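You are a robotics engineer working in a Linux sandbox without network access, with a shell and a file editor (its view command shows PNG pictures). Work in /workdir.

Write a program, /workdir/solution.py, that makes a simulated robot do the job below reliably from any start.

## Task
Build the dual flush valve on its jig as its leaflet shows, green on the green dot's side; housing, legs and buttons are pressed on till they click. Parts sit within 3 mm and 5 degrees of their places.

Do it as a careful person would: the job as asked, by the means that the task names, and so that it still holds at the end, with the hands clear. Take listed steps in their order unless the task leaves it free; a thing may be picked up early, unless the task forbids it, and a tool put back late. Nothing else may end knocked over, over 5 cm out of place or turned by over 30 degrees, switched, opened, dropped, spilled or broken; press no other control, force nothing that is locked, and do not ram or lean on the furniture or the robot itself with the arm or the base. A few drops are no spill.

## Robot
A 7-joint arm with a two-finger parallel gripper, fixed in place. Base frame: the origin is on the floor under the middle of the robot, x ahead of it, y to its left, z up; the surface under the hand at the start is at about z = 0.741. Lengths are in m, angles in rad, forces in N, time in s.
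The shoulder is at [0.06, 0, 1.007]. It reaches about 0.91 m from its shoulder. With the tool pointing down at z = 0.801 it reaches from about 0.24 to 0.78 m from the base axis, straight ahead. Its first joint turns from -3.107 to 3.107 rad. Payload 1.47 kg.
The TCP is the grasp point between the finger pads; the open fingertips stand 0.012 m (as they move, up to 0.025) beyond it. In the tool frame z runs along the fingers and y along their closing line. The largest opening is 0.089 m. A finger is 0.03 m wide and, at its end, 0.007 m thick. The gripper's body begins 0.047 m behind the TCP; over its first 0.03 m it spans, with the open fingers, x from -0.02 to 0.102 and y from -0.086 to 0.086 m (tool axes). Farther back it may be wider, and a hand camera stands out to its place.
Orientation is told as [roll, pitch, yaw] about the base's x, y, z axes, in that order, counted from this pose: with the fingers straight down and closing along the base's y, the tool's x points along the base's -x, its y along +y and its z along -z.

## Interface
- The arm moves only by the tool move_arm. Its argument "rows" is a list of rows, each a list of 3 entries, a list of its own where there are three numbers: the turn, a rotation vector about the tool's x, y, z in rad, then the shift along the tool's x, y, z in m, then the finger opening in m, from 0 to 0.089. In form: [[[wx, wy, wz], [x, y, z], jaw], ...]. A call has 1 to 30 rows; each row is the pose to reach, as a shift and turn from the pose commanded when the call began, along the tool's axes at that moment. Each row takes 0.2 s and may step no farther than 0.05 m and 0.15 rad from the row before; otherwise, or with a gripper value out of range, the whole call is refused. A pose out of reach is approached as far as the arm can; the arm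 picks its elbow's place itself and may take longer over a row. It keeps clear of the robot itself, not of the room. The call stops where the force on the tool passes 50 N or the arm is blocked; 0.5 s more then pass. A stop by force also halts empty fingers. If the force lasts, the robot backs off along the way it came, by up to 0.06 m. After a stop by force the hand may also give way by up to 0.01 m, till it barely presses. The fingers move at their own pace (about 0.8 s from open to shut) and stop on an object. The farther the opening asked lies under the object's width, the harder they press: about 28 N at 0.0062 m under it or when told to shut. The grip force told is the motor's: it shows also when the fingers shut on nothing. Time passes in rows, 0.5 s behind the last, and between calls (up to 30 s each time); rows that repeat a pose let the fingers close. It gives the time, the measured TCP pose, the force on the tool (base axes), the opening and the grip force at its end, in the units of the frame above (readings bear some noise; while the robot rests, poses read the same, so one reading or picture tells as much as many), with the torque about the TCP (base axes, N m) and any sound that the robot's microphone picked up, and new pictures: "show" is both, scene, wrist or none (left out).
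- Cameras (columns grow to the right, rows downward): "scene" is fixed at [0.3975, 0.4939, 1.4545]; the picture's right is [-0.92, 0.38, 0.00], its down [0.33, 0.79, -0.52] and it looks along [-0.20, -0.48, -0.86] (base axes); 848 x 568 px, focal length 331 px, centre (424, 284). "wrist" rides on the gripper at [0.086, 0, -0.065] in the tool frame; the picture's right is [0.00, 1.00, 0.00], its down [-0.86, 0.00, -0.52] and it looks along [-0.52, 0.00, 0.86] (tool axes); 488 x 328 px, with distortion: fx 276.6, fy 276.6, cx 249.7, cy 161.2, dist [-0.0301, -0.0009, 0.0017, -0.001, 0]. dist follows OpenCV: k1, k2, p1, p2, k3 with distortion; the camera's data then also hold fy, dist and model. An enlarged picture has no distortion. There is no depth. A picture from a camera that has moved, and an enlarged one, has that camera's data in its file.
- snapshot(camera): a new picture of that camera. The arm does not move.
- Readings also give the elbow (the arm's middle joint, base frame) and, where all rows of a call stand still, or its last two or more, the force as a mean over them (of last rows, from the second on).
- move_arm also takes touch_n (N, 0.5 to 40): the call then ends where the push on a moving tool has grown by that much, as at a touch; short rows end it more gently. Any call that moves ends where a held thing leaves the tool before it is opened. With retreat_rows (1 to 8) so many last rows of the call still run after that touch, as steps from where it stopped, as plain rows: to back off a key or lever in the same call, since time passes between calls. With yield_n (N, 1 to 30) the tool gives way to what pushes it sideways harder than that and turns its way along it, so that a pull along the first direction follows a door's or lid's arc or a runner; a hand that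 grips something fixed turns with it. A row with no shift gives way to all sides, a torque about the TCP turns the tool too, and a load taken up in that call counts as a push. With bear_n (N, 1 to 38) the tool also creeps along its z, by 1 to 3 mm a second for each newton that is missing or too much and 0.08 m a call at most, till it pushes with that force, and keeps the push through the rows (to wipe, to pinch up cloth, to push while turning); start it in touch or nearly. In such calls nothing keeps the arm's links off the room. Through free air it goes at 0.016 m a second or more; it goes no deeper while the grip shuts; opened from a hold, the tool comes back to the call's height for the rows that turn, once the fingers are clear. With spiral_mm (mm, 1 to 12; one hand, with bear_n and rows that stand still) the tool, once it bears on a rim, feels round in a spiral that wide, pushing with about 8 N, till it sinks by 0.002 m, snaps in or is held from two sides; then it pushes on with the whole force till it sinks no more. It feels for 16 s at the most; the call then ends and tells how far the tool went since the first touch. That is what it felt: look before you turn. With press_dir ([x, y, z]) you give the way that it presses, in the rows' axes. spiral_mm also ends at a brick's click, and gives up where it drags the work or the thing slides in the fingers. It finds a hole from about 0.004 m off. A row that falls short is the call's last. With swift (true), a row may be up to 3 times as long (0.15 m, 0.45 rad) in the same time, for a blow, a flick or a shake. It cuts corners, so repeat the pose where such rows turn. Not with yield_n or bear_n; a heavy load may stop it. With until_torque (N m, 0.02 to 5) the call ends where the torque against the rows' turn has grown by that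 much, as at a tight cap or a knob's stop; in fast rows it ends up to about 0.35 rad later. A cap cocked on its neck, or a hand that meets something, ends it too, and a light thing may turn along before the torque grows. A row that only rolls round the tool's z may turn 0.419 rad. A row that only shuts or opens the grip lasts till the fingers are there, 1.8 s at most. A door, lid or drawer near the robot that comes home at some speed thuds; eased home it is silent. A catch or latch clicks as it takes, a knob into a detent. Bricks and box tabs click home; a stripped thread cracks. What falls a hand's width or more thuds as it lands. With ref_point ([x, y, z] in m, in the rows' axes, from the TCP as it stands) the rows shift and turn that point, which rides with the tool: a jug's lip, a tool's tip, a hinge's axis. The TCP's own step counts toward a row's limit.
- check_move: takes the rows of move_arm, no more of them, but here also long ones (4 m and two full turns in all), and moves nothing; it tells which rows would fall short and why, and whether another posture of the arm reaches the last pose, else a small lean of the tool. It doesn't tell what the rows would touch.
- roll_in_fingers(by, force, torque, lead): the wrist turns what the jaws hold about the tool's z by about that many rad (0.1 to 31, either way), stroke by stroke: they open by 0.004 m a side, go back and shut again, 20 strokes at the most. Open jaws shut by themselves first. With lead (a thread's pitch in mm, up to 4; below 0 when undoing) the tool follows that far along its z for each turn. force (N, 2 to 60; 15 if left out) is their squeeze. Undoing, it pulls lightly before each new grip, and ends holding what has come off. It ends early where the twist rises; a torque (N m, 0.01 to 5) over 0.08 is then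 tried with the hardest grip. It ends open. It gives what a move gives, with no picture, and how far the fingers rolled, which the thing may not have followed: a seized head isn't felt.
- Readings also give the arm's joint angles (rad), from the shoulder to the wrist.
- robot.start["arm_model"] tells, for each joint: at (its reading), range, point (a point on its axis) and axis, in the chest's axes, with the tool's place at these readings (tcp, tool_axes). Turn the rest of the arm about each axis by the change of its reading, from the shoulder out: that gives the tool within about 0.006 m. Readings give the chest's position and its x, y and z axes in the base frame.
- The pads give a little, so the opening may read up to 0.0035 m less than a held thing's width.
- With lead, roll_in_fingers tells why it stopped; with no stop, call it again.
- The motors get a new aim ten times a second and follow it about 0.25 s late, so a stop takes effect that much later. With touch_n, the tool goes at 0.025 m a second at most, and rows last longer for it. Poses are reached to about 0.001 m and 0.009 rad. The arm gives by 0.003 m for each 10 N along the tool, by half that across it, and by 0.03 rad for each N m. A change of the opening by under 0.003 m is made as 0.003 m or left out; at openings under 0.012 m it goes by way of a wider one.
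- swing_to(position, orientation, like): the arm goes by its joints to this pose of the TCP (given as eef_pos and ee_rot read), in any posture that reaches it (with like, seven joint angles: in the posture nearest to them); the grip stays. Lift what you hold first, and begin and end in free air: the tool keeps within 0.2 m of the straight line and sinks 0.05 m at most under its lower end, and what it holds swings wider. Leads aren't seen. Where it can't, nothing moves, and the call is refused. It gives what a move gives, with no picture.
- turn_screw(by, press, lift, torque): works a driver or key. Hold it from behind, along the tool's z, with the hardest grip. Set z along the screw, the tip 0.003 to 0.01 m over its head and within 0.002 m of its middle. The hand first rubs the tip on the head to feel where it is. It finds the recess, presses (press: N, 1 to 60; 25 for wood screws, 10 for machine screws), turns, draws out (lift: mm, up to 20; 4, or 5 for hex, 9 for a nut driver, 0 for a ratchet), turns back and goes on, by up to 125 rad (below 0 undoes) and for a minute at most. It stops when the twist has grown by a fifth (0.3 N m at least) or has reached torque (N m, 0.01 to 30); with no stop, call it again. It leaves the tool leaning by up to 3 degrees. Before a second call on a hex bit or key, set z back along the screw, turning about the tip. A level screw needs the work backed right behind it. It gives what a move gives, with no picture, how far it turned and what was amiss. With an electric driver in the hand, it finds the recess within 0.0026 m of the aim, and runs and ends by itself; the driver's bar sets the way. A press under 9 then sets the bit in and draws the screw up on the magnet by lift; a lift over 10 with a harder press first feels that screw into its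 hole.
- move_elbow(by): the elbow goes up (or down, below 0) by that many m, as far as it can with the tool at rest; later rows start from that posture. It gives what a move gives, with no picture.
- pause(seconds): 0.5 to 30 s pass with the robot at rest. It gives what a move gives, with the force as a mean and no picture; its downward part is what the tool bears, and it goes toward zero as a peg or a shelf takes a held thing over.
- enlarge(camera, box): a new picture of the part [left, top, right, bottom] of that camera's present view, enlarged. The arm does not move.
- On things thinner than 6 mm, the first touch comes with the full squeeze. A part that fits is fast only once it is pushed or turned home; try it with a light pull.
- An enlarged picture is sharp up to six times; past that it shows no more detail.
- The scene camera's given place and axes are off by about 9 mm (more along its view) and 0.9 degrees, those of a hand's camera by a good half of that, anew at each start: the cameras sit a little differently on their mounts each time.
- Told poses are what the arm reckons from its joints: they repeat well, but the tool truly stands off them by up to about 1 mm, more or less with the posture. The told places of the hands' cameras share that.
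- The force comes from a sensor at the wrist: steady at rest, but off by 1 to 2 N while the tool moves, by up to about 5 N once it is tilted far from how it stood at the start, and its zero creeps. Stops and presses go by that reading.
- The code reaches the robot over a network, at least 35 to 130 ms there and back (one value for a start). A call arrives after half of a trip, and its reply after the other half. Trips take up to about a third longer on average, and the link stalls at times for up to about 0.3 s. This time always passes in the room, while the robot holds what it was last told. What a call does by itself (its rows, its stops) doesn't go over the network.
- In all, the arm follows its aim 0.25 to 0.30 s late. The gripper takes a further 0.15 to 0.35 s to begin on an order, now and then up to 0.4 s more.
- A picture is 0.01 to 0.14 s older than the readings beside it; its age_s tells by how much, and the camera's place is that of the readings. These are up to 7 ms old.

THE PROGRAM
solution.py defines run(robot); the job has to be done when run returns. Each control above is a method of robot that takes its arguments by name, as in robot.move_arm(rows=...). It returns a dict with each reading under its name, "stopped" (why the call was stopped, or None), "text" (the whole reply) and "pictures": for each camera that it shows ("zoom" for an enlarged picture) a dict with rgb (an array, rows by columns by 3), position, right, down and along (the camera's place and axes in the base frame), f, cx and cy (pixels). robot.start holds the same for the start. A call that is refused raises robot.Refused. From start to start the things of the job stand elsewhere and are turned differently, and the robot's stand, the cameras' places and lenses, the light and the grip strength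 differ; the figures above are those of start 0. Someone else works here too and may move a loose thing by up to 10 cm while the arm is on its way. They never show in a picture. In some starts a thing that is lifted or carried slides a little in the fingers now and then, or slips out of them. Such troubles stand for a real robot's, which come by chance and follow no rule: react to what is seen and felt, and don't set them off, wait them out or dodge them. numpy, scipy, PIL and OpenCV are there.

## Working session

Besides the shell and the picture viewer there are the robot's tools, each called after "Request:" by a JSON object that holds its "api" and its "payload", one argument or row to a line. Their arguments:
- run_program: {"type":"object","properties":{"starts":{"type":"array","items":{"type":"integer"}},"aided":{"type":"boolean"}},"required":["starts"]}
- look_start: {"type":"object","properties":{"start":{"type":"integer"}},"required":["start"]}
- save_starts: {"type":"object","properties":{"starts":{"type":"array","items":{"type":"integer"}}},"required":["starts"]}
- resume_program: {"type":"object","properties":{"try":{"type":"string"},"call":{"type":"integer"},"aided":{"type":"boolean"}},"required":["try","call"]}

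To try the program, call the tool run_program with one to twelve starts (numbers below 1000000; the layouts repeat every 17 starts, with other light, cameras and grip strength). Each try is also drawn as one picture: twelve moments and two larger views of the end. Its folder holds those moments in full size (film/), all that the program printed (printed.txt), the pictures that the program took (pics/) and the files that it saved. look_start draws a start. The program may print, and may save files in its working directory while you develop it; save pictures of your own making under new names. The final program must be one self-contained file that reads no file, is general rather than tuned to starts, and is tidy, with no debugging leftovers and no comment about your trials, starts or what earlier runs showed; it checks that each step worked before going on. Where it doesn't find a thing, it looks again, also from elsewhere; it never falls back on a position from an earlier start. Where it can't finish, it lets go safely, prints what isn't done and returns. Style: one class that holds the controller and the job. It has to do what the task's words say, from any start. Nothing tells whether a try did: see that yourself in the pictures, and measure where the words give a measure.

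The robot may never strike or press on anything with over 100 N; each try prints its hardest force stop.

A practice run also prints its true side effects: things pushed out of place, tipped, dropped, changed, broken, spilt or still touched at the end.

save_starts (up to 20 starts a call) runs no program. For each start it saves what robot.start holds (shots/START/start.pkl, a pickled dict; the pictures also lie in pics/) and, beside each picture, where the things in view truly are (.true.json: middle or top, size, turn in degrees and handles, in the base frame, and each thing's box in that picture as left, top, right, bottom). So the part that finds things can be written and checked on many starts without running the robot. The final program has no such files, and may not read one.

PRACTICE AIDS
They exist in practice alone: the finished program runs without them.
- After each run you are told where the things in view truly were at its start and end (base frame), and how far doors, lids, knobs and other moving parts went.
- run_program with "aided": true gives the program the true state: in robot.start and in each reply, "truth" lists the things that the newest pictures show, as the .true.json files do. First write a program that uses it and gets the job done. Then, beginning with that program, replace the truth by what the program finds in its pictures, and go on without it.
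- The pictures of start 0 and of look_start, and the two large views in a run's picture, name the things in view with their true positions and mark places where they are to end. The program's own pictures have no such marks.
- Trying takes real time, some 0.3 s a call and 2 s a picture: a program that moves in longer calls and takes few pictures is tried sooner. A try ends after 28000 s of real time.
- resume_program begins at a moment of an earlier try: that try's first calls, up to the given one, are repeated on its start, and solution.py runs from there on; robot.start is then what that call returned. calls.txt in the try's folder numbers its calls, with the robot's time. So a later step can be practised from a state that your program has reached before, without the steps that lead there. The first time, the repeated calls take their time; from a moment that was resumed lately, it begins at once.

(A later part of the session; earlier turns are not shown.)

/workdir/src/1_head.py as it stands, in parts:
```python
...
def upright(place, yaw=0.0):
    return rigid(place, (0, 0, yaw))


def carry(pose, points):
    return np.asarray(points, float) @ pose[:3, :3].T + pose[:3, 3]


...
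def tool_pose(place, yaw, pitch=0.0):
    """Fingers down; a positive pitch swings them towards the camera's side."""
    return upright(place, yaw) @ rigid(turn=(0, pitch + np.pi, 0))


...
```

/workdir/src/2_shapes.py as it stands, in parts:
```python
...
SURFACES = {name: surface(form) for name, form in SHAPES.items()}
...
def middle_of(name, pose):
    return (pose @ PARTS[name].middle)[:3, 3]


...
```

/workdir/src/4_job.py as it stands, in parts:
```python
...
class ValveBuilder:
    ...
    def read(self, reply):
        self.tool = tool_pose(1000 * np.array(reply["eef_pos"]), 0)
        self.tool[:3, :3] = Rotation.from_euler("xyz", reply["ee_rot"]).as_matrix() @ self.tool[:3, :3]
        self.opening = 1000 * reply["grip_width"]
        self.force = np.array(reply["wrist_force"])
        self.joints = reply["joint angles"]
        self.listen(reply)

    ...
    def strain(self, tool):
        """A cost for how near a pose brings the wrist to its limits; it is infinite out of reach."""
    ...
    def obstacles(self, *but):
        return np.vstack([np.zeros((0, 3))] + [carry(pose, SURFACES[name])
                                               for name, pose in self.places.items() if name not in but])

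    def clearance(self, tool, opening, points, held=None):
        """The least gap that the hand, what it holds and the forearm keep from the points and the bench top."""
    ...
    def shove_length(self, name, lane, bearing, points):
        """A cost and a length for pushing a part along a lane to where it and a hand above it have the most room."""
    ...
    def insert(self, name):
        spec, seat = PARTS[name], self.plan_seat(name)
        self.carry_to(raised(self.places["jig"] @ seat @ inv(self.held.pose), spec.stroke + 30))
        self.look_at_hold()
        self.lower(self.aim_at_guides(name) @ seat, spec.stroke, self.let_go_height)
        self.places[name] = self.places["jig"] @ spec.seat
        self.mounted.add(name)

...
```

```bash
cd /workdir/dev && cat > /tmp/d.py <<'E'
import sys;sys.path.insert(0,'/workdir/dev');sys.argv=['x','016_start23:219']
exec(open('t32.py').read())
J=inv(b.places['jig']);pose=b.places[name]
print('leg',carry(J@pose,[(0,0,0),(0,0,120)]),'block',carry(J@b.places['block'],[(-90,-20,0),(-90,20,0)]),'leaflet',carry(J@b.places['leaflet'],(210,-96,0)),'shoulder',carry(J,b.shoulder))
P=b.obstacles(name);P=P[P[:,2]>b.table+1];be=np.arctan2(pose[1,2],pose[0,2])
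for h in range(16):
    lane=upright((*middle_of(name,pose)[:2],b.table),be+h*np.pi/8);c=b.shove_length(name,lane,be,P)
    if c[1]: print((J@lane)[:2,0],c)
for x in (93,97,102,108):
  for q in range(4):
    t=b.places['jig']@tool_pose((x,52,26),q*np.pi/2);print(x,q,b.strain(t),sorted((round(b.clearance(t,0,carry(p,SURFACES[n]))),n) for n,p in b.places.items() if n!=name)[:2])
E
python3 /tmp/d.py
```

```text
016_start23:219 FAIL the hand cannot get at the first leg
leg [[109.71  73.72   9.53]
 [-10.25  72.12   6.67]] block [[106.39  87.81   0.13]
 [119.49 125.6    0.2 ]] leaflet [ 91.86 117.17   0.  ] shoulder [  67.42 -482.13  268.54]
[-1.   -0.01] (np.float64(-0.22121140095762026), 12)
[1.   0.01] (np.float64(-3.2511850557434894), 24)
[0.92 0.4 ] (np.float64(-2.3986906426958594), 12)
[-0.01  1.  ] (np.float64(-3.8301376101015996), 24)
[-0.4   0.92] (np.float64(-26.446058094954736), 24)
[-0.72  0.7 ] (np.float64(-30.0), 24)
[-0.93  0.37] (np.float64(-28.5), 36)
93 0 0 [(2, 'jig'), (8, 'housing')]
93 1 inf [(3, 'jig'), (16, 'housing')]
93 2 0 [(2, 'jig'), (10, 'second leg')]
93 3 0 [(0, 'leaflet'), (3, 'jig')]
97 0 0 [(6, 'jig'), (8, 'housing')]
97 1 inf [(7, 'jig'), (19, 'block')]
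97 2 0 [(6, 'jig'), (10, 'second leg')]
97 3 0 [(0, 'leaflet'), (7, 'jig')]
102 0 0 [(8, 'housing'), (11, 'jig')]
102 1 inf [(12, 'jig'), (14, 'second leg')]
102 2 0 [(8, 'green rod'), (10, 'second leg')]
102 3 0 [(0, 'leaflet'), (12, 'jig')]
108 0 0 [(8, 'housing'), (11, 'second leg')]
108 1 inf [(8, 'second leg'), (16, 'block')]
108 2 0 [(6, 'green rod'), (10, 'second leg')]
108 3 0 [(0, 'leaflet'), (8, 'second leg')]
```

```bash
cd /workdir; wc -l src/*.py; ls runs | tail -20
```

```text
   94 src/1_head.py
  231 src/2_shapes.py
  491 src/3_vision.py
  915 src/4_job.py
 1731 total
013_start5
013_start7
014_start1
014_start10
014_start11
014_start14
014_start2
014_start7
015_start1
015_start10
015_start11
015_start14
015_start2
015_start7
016_start20
016_start21
016_start22
016_start23
016_start25
016_start32
```

```bash
cd /workdir; cat src/1_head.py src/2_shapes.py
```

```text
"""Builds the dual flush valve on its jig, in the order of its leaflet.

Things are found and measured by fitting edge models to the hand camera's pictures.
Lengths are in mm, angles in rad, and poses are 4 x 4 matrices.
"""
from itertools import product
from types import SimpleNamespace as Record

import cv2
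import numpy as np
from numpy.linalg import inv, norm
from scipy import fft, ndimage
from scipy.spatial import ConvexHull
from scipy.spatial.transform import Rotation


# ---------------------------------------------------------------- geometry

def rigid(shift=(0, 0, 0), turn=(0, 0, 0)):
    pose = np.eye(4)
    pose[:3, :3] = Rotation.from_rotvec(turn).as_matrix()
    pose[:3, 3] = shift
    return pose


def upright(place, yaw=0.0):
    return rigid(place, (0, 0, yaw))


def carry(pose, points):
    return np.asarray(points, float) @ pose[:3, :3].T + pose[:3, 3]


def twist(pose):
    """The shift and the rotation vector of a pose, as six numbers."""
    return np.r_[pose[:3, 3], Rotation.from_matrix(pose[:3, :3]).as_rotvec()]


def apart(pose, other):
    """How far two poses differ; a turn counts as its arc at 100 mm."""
    return norm(twist(inv(pose) @ other) * (1, 1, 1, 100, 100, 100))


def raised(pose, by):
    return rigid((0, 0, by)) @ pose


def backed(tool, by):
    return tool @ rigid((0, 0, -by))


def yaw_of(pose):
    """The heading of a pose, told by its y axis."""
    return np.arctan2(-pose[0, 1], pose[1, 1])


def tilt_of(pose):
    return np.arccos(np.clip(pose[2, 2], -1, 1))


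def lowest(pose, points):
    return carry(pose, points)[:, 2].min()


def tool_pose(place, yaw, pitch=0.0):
    """Fingers down; a positive pitch swings them towards the camera's side."""
    return upright(place, yaw) @ rigid(turn=(0, pitch + np.pi, 0))


def lean_and_yaw(tool):
    """A tool's orientation as a lean about a level axis that follows a turn about the vertical."""
    axis = np.cross((0, 0, -1), tool[:3, 2])
    lean = unit(axis) * np.arctan2(norm(axis), -tool[2, 2])
    return lean, yaw_of(rigid(turn=-lean) @ tool)


def wrap(angle):
    return (angle + np.pi) % (2 * np.pi) - np.pi


def unit(vectors):
    return vectors / np.maximum(norm(vectors, axis=-1, keepdims=True), 1e-9)


def circle(x, y, z, radius, count):
    angles = np.linspace(0, 2 * np.pi, count, endpoint=False)
    return np.c_[x + radius * np.cos(angles), y + radius * np.sin(angles), np.full(count, z)]


def rectangle(half_x, half_y, z):
    corners = [(-half_x, -half_y, z), (half_x, -half_y, z), (half_x, half_y, z), (-half_x, half_y, z)]
    return list(zip(corners, corners[1:] + corners[:1]))


# ---------------------------------------------------------------- shapes

def shape(rings=(), lines=(), posts=(), boxes=(), spots=None, flank=20, underside=(), tint="plain"):
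    """A thing in its own frame, with z up from its foot.

    rings (x, y, z, radius) and lines (from, to) are its edges, and the rings of its underside show only
    once it has fallen over. posts (x, y, radius, low, high) and boxes (low corner, high corner) are its
    body, tint is the body's colour and spots are points by their colour. flank is about the most length
    that a post's outline counts for; upright, a mirror-bright post shows its surroundings and has none.
    """
    return Record(rings=rings, lines=lines, posts=posts, boxes=boxes, spots=spots or {}, flank=flank,
                  underside=underside, tint=tint)


def from_all_sides(form):
    """A shape with the edges that it shows when it lies in any way."""
    lines = [line for start, end in form.lines
             for line in ((start, end), ((*start[:2], 0), (*end[:2], 0)), ((*start[:2], 0), start))]
    return shape([*form.rings, *form.underside], lines, form.posts, form.boxes, form.spots, 100, tint=form.tint)


def rod_shape(radius, colour):
    return shape(rings=[(0, 0, 73, radius - 1.2), (0, 0, 71.8, radius), (0, 0, 1.2, radius)],
                 underside=[(0, 0, 0, radius - 1.2)], posts=[(0, 0, radius, 1.2, 71.8)],
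                 spots={colour: [(0, 0, z) for z in range(30, 71, 10)]}, tint=colour)


def button_shape(radius, colour):
    return shape(rings=[(0, 0, 24, radius - 1.5), (0, 0, 24.2, 0.45 * radius), (0, 0, 22.4, radius)],
                 underside=[(0, 0, 10, radius), (0, 0, 0.5, radius), (0, 0, 0, radius / 2 - 1.6)],
                 posts=[(0, 0, radius, 0, 22.4)], flank=0, spots={colour: circle(0, 0, 24, 0.15 * radius, 5)})


SHAPES = {
    "jig": shape(
        rings=[(-58, -50, 30, 7), (58, -50, 30, 7), (0, 0, 38.8, 54.15), (0, 0, 43.6, 20.7), (0, 0, 43.6, 23.75),
               (-43, 0, 56.8, 4.85), (43, 0, 56.8, 4.85), (-43, 0, 57.6, 9), (43, 0, 57.6, 9), (0, 0, 77.6, 5)],
        lines=rectangle(74.8, 64.8, 29), underside=[(0, 0, 30, 54)],
        posts=[(0, 0, 54, 30, 38.8), (-43, 0, 9, 40, 56.8), (43, 0, 9, 40, 56.8), (0, 0, 5, 40, 77.6)],
        boxes=[((-75, -65, 0), (75, 65, 29.2))],
        spots={"green": circle(-58, -50, 30, 3, 5), "blue": circle(58, -50, 30, 3, 5),
               "white": circle(0, 0, 40, 31, 12)}),
    "block": shape(
        lines=rectangle(90, 20, 23), boxes=[((-90, -20, 0), (90, 20, 23))],
        spots={"wood": [(x, y, 23) for x in (-80, -46, 0, 46, 80) for y in (-13, 13)]}),
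    "leaflet": shape(
        lines=[((-210, 37, 265), (-210, -96, 2)), ((-210, -96, 2), (210, -96, 2)), ((210, -96, 2), (210, 37, 265))],
        boxes=[((-211, z / 2 - 96, z), (211, z / 2 - 78, z + 14)) for z in range(0, 266, 14)]
        + [((-211, -90, 0), (211, 97, 4)), ((-140, -20, 0), (140, 75, 150))]),
    "bench": shape(boxes=[((73, 212, 155), (247, 233, 177)), ((144, 208, 150), (176, 245, 182)),
                          ((122, 238, 125), (198, 300, 215)), ((87, 255, 205), (233, 400, 252)),
                          ((-600, 288, 0), (700, 400, 125)), ((315, 288, 125), (700, 400, 330)),
                          ((452, -100, 0), (630, 25, 85)), ((580, 100, 0), (700, 288, 270))]),
    "seal ring": shape(
        rings=[(0, 0, 7.3, 20), (0, 0, 8, 8.9), (0, 0, 0.7, 20)], posts=[(0, 0, 20, 0.7, 7.3)],
        underside=[(0, 0, 0, 8.9)], spots={"red": circle(0, 0, 8, 14.5, 8)}, tint="red"),
    "plunger": shape(
        rings=[(0, 0, 83.6, 11), (0, 0, 85, 5.55), (0, 0, 4.5, 20), (0, 0, 0.5, 20)],
        underside=[(0, 0, 0, 6.9)], posts=[(0, 0, 20, 0.5, 4.5), (0, 0, 11, 5, 83.6)],
        spots={"white": np.r_[circle(0, 0, 85, 8, 6), circle(0, 0, 4, 16, 6)]}),
    "float": shape(
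        rings=[(0, 0, 29.1, 21), (0, 0, 28.5, 11.6), (0, 0, 1, 21)], posts=[(0, 0, 21, 1, 28.5)],
        underside=[(0, 0, 0, 13), (0, 0, 30, 13)], spots={"yellow": circle(0, 0, 30, 16.5, 8)}, tint="yellow"),
    "ring weight": shape(
        rings=[(0, 0, 12, 16.4), (0, 0, 12, 12.9)], posts=[(0, 0, 17, 0, 11.4)], flank=0,
        underside=[(0, 0, 0, 16.4), (0, 0, 0, 12.9)], spots={"grey": circle(0, 0, 12, 14.6, 8)}),
    "housing": shape(
        rings=[(0, 0, 64.1, 28), (0, 0, 64.4, 11.7), (0, 0, 0.5, 28)], posts=[(0, 0, 28, 0.5, 64.1)],
        underside=[(0, 0, 0, 25), (0, 0, 5.6, 28), (0, 0, 21, 28)], spots={"grey": circle(0, 0, 65, 20, 8)}),
    "leg": shape(
        rings=[(0, 0, 120, 2.5), (0, 0, 118, 4.5), (0, 0, 101.4, 7), (0, 0, 20, 7), (0, 0, 19.6, 9), (0, 0, 15.4, 9),
               (0, 0, 2, 4.5)],
        posts=[(0, 0, 4.5, 2, 15), (0, 0, 9, 15.4, 19.6), (0, 0, 7, 20, 101.4), (0, 0, 4.5, 102, 118)],
        spots={"white": [(0, 0, z) for z in (50, 70, 90, 110, 119)]}),
    "bridge": shape(
        rings=[(-43, 0, 16, 5.05), (43, 0, 16, 5.05), (-18, 0, 16, 4.5), (18, 0, 16, 3.5),
               (-30, -11, 16.2, 4), (30, -11, 16.2, 4)],
        underside=[(-43, 0, 0, 5.05), (43, 0, 0, 5.05), (-18, 0, 0, 4.5), (18, 0, 0, 3.5)],
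        lines=rectangle(56, 18, 16), boxes=[((-56, -18, 0), (56, 18, 16))],
        spots={"green": circle(-30, -11, 16, 1, 5), "blue": circle(30, -11, 16, 1, 5)}),
    "green rod": rod_shape(4, "green"),
    "blue rod": rod_shape(3, "blue"),
    "bezel": shape(
        rings=[(-18, 0, 13, 14.5), (18, 0, 13, 11), (-18, 0, 3, 4.6), (18, 0, 3, 3.6)],
        underside=[(-18, 0, 0, 4.7), (18, 0, 0, 3.7)],
        lines=rectangle(37, 19, 13), boxes=[((-37, -19, 0), (37, 19, 3))], flank=0,
        spots={"grey": [(x, y, 13) for x in (-32, 2, 32) for y in (-14, 14)]}),
    "green button": button_shape(13.5, "green"),
    "blue button": button_shape(10, "blue"),
}

BENCH_EDGE = -250
BEFORE_BENCH = shape(boxes=[((x, -700, 0), (x + 200, BENCH_EDGE - 12, 1)) for x in range(-600, 600, 200)])

# Bounds of log(red / green) and log(blue / green) in a white-balanced picture.
COLOURS = {
    "red": ((0.55, 9), (-9, 0.3)), "yellow": ((0, 0.45), (-9, -0.6)), "wood": ((0.08, 0.6), (-1, -0.15)),
    "green": ((-9, -0.3), (-9, -0.3)), "blue": ((-9, -0.12), (0.25, 9)),
    "white": ((-0.13, 0.13), (-0.16, 0.16)), "grey": ((-0.19, 0.2), (-0.2, 0.3)),
    "plain": ((-0.1, 0.09), (-0.11, 0.12)),
}


def fingertip(opening):
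    """How far the fingertips stand beyond the TCP; they swing on links."""
    return np.sqrt(54.7 ** 2 - (opening / 2 - 9.5) ** 2) - 29.7


def tip_corners(opening):
    return list(product((-14, 14), (-opening / 2 - 10, opening / 2 + 10), [fingertip(opening)]))


def finger_edges(opening):
    """The fingertips' edges as the hand camera sees them, in the tool frame."""
    half, tip = opening / 2, fingertip(opening)
    lines = np.array([((16, half + 2, tip - 2.75), (16, half + 7, tip - 2.75)),
                      ((16, half + 7.05, tip - 3), (16, half + 7.05, tip - 19)),
                      ((12, half, tip - 1.7), (-12, half, tip - 1.7)),
                      ((-15, half, tip - 5), (-15, half, tip - 22))])
    return shape(lines=[*lines, *(lines * (1, -1, 1))])


def hand_shape(opening):
    """The fingers, their links and the gripper's body, in the tool frame."""
    half, tip = opening / 2, fingertip(opening)
    side = [((-16, half, tip - 42), (16, half + 7.5, tip)),
            ((-13, half + 5, tip - 50), (13, half + 15, tip - 20)),
            ((-18, half + 3, -70), (18, half + 25, tip - 42)),
            ((-10, half, -110), (10, max(half + 44, 56), tip - 58))]
    other_side = [((low[0], -high[1], low[2]), (high[0], -low[1], high[2])) for low, high in side]
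    body = [((-24, -52, -80), (24, 52, -47)), ((-35, -53, -140), (35, 53, -80)), ((-58, -18, -126), (-30, 18, -86))]
    return shape(boxes=side + other_side + body, posts=[(0, 0, 46, -295, -140)])


CAMERA_SHAPE = shape(boxes=[((68, -16, -103), (110, 16, -58)), ((58, -7, -125), (85, 7, -95)),
                            ((35, -7, -145), (62, 7, -108))])


def surface(form):
    """Points all over a shape's body."""
    points = [circle(*ring, 12) for ring in form.rings] + [np.linspace(*line, 12) for line in form.lines]
    for x, y, radius, low, high in form.posts:
        points += [circle(x, y, z, radius, int(radius) + 8) for z in np.linspace(low, high, int(high - low) // 8 + 2)]
        points += [circle(x, y, high, inner, int(inner) + 4) for inner in np.arange(6, radius - 4, 8)]
    for low, high in np.array(form.boxes, float):
        counts = ((high - low) / (5 if norm(high - low) < 210 else 16)).astype(int) + 2
        grid = np.stack(np.meshgrid(*map(np.linspace, low, high, counts)), -1).reshape(-1, 3)
        points.append(grid[((grid == low) | (grid == high)).any(1)])
    return np.vstack(points)


def box_corners(boxes):
    return np.array([corner for box in boxes for corner in product(*zip(*box))], float)


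def distances(form, points):
    """How far each point is from a shape's body."""
    gaps = [norm(points - np.clip(points, low, high), axis=1) for low, high in form.boxes]
    gaps += [np.hypot(np.maximum(norm(points[:, :2] - (x, y), axis=1) - radius, 0),
                      points[:, 2] - np.clip(points[:, 2], low, high)) for x, y, radius, low, high in form.posts]
    return np.min(gaps, axis=0)


def distance(form, points):
    return distances(form, points).min(initial=50)


def part(form, width, top, hold, seat, entry, guides, x=0, clicks=False, slot=None, drop=0, reversible=False):
    """How a part is handled.

    It is gripped across its width with the fingertips at the height hold. On the jig its foot goes to
    (x, 0, seat); it first meets its guides with its foot at the height entry, and where the fingers
    cannot follow, it is let go by drop above its seat. slot is its place in the drilled block.
    """
    return Record(form=SHAPES[form], width=width, top=top, hold=hold, seat=rigid((x, 0, seat)), stroke=entry - seat,
                  guides=guides, clicks=clicks, slot=slot and rigid(slot), drop=drop, reversible=reversible,
                  peg=slot is not None, round=not SHAPES[form].lines, middle=rigid((0, 0, top / 2)))


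PARTS = {
    "seal ring": part("seal ring", 40, 8, 1.5, 40, 80, ["jig"], drop=2.5, reversible=True),
    "plunger": part("plunger", 22, 85, 55, 48, 80, ["jig"]),
    "float": part("float", 42, 30, 15, 53, 133, ["plunger"], reversible=True),
    "ring weight": part("ring weight", 34, 12, 2, 83, 133, ["plunger"], reversible=True),
    "housing": part("housing", 56, 65, 38, 40, 133, ["plunger"], clicks=True),
    "first leg": part("leg", 14, 120, 78, 43, 58, ["jig"], x=-43, clicks=True, slot=(-69, 0, 8)),
    "second leg": part("leg", 14, 120, 78, 43, 58, ["jig"], x=43, clicks=True, slot=(-23, 0, 8)),
    "bridge": part("bridge", 36, 16, 2, 145, 163, ["first leg", "second leg"]),
    "green rod": part("green rod", 8, 73, 57.5, 105, 161, ["bridge"], x=-18, slot=(23, 0, 5), reversible=True),
    "blue rod": part("blue rod", 6, 73, 57.5, 105, 161, ["bridge"], x=18, slot=(69, 0, 5), reversible=True),
    "bezel": part("bezel", 38, 13, 2, 161, 178, ["bridge"]),
    "green button": part("green button", 27, 24, 11, 168, 178, ["bezel"], x=-18, clicks=True),
    "blue button": part("blue button", 20, 24, 11, 168, 178, ["bezel"], x=18, clicks=True),
}
SHAPES.update({name: spec.form for name, spec in PARTS.items()})
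SURFACES = {name: surface(form) for name, form in SHAPES.items()}
HULLS = {name: ConvexHull(SURFACES[name][ConvexHull(SURFACES[name]).vertices]) for name in PARTS}
HAND_CORNERS = box_corners(CAMERA_SHAPE.boxes + hand_shape(0).boxes[-3:])


def seen_as(name, pose):
    return SHAPES[name] if tilt_of(pose) < 0.3 else from_all_sides(SHAPES[name])


def middle_of(name, pose):
    return (pose @ PARTS[name].middle)[:3, 3]


def radius_of(name):
    return norm(SURFACES[name] - PARTS[name].middle[:3, 3], axis=1).max()


def turned_over(spec, pose):
    return pose @ rigid((0, 0, spec.top), (0, np.pi, 0))


def stances(name):
    """The ways that a part can be set down by fingers that close along y.

    Each comes with the width to grip, the length along x, and the quarter turns that it is short of upright.
    """
    spec = PARTS[name]
    turns = list(product((0, 1), range(4)))
    for on_side, quarters in [(0, 0), (0, 1), (0, 3)] if spec.peg else turns[:5] if spec.round else turns:
        pose = rigid(turn=(0, quarters * np.pi / 2, 0)) @ rigid(turn=(on_side * np.pi / 2, 0, 0))
        yield Record(pose=pose, width=spec.top if on_side else spec.width, rolls=on_side and spec.round,
                     length=np.ptp(carry(pose, SURFACES[name])[:, 0]),
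                     short=1 if quarters % 2 or on_side and spec.round else 2 if quarters or on_side else 0)
```

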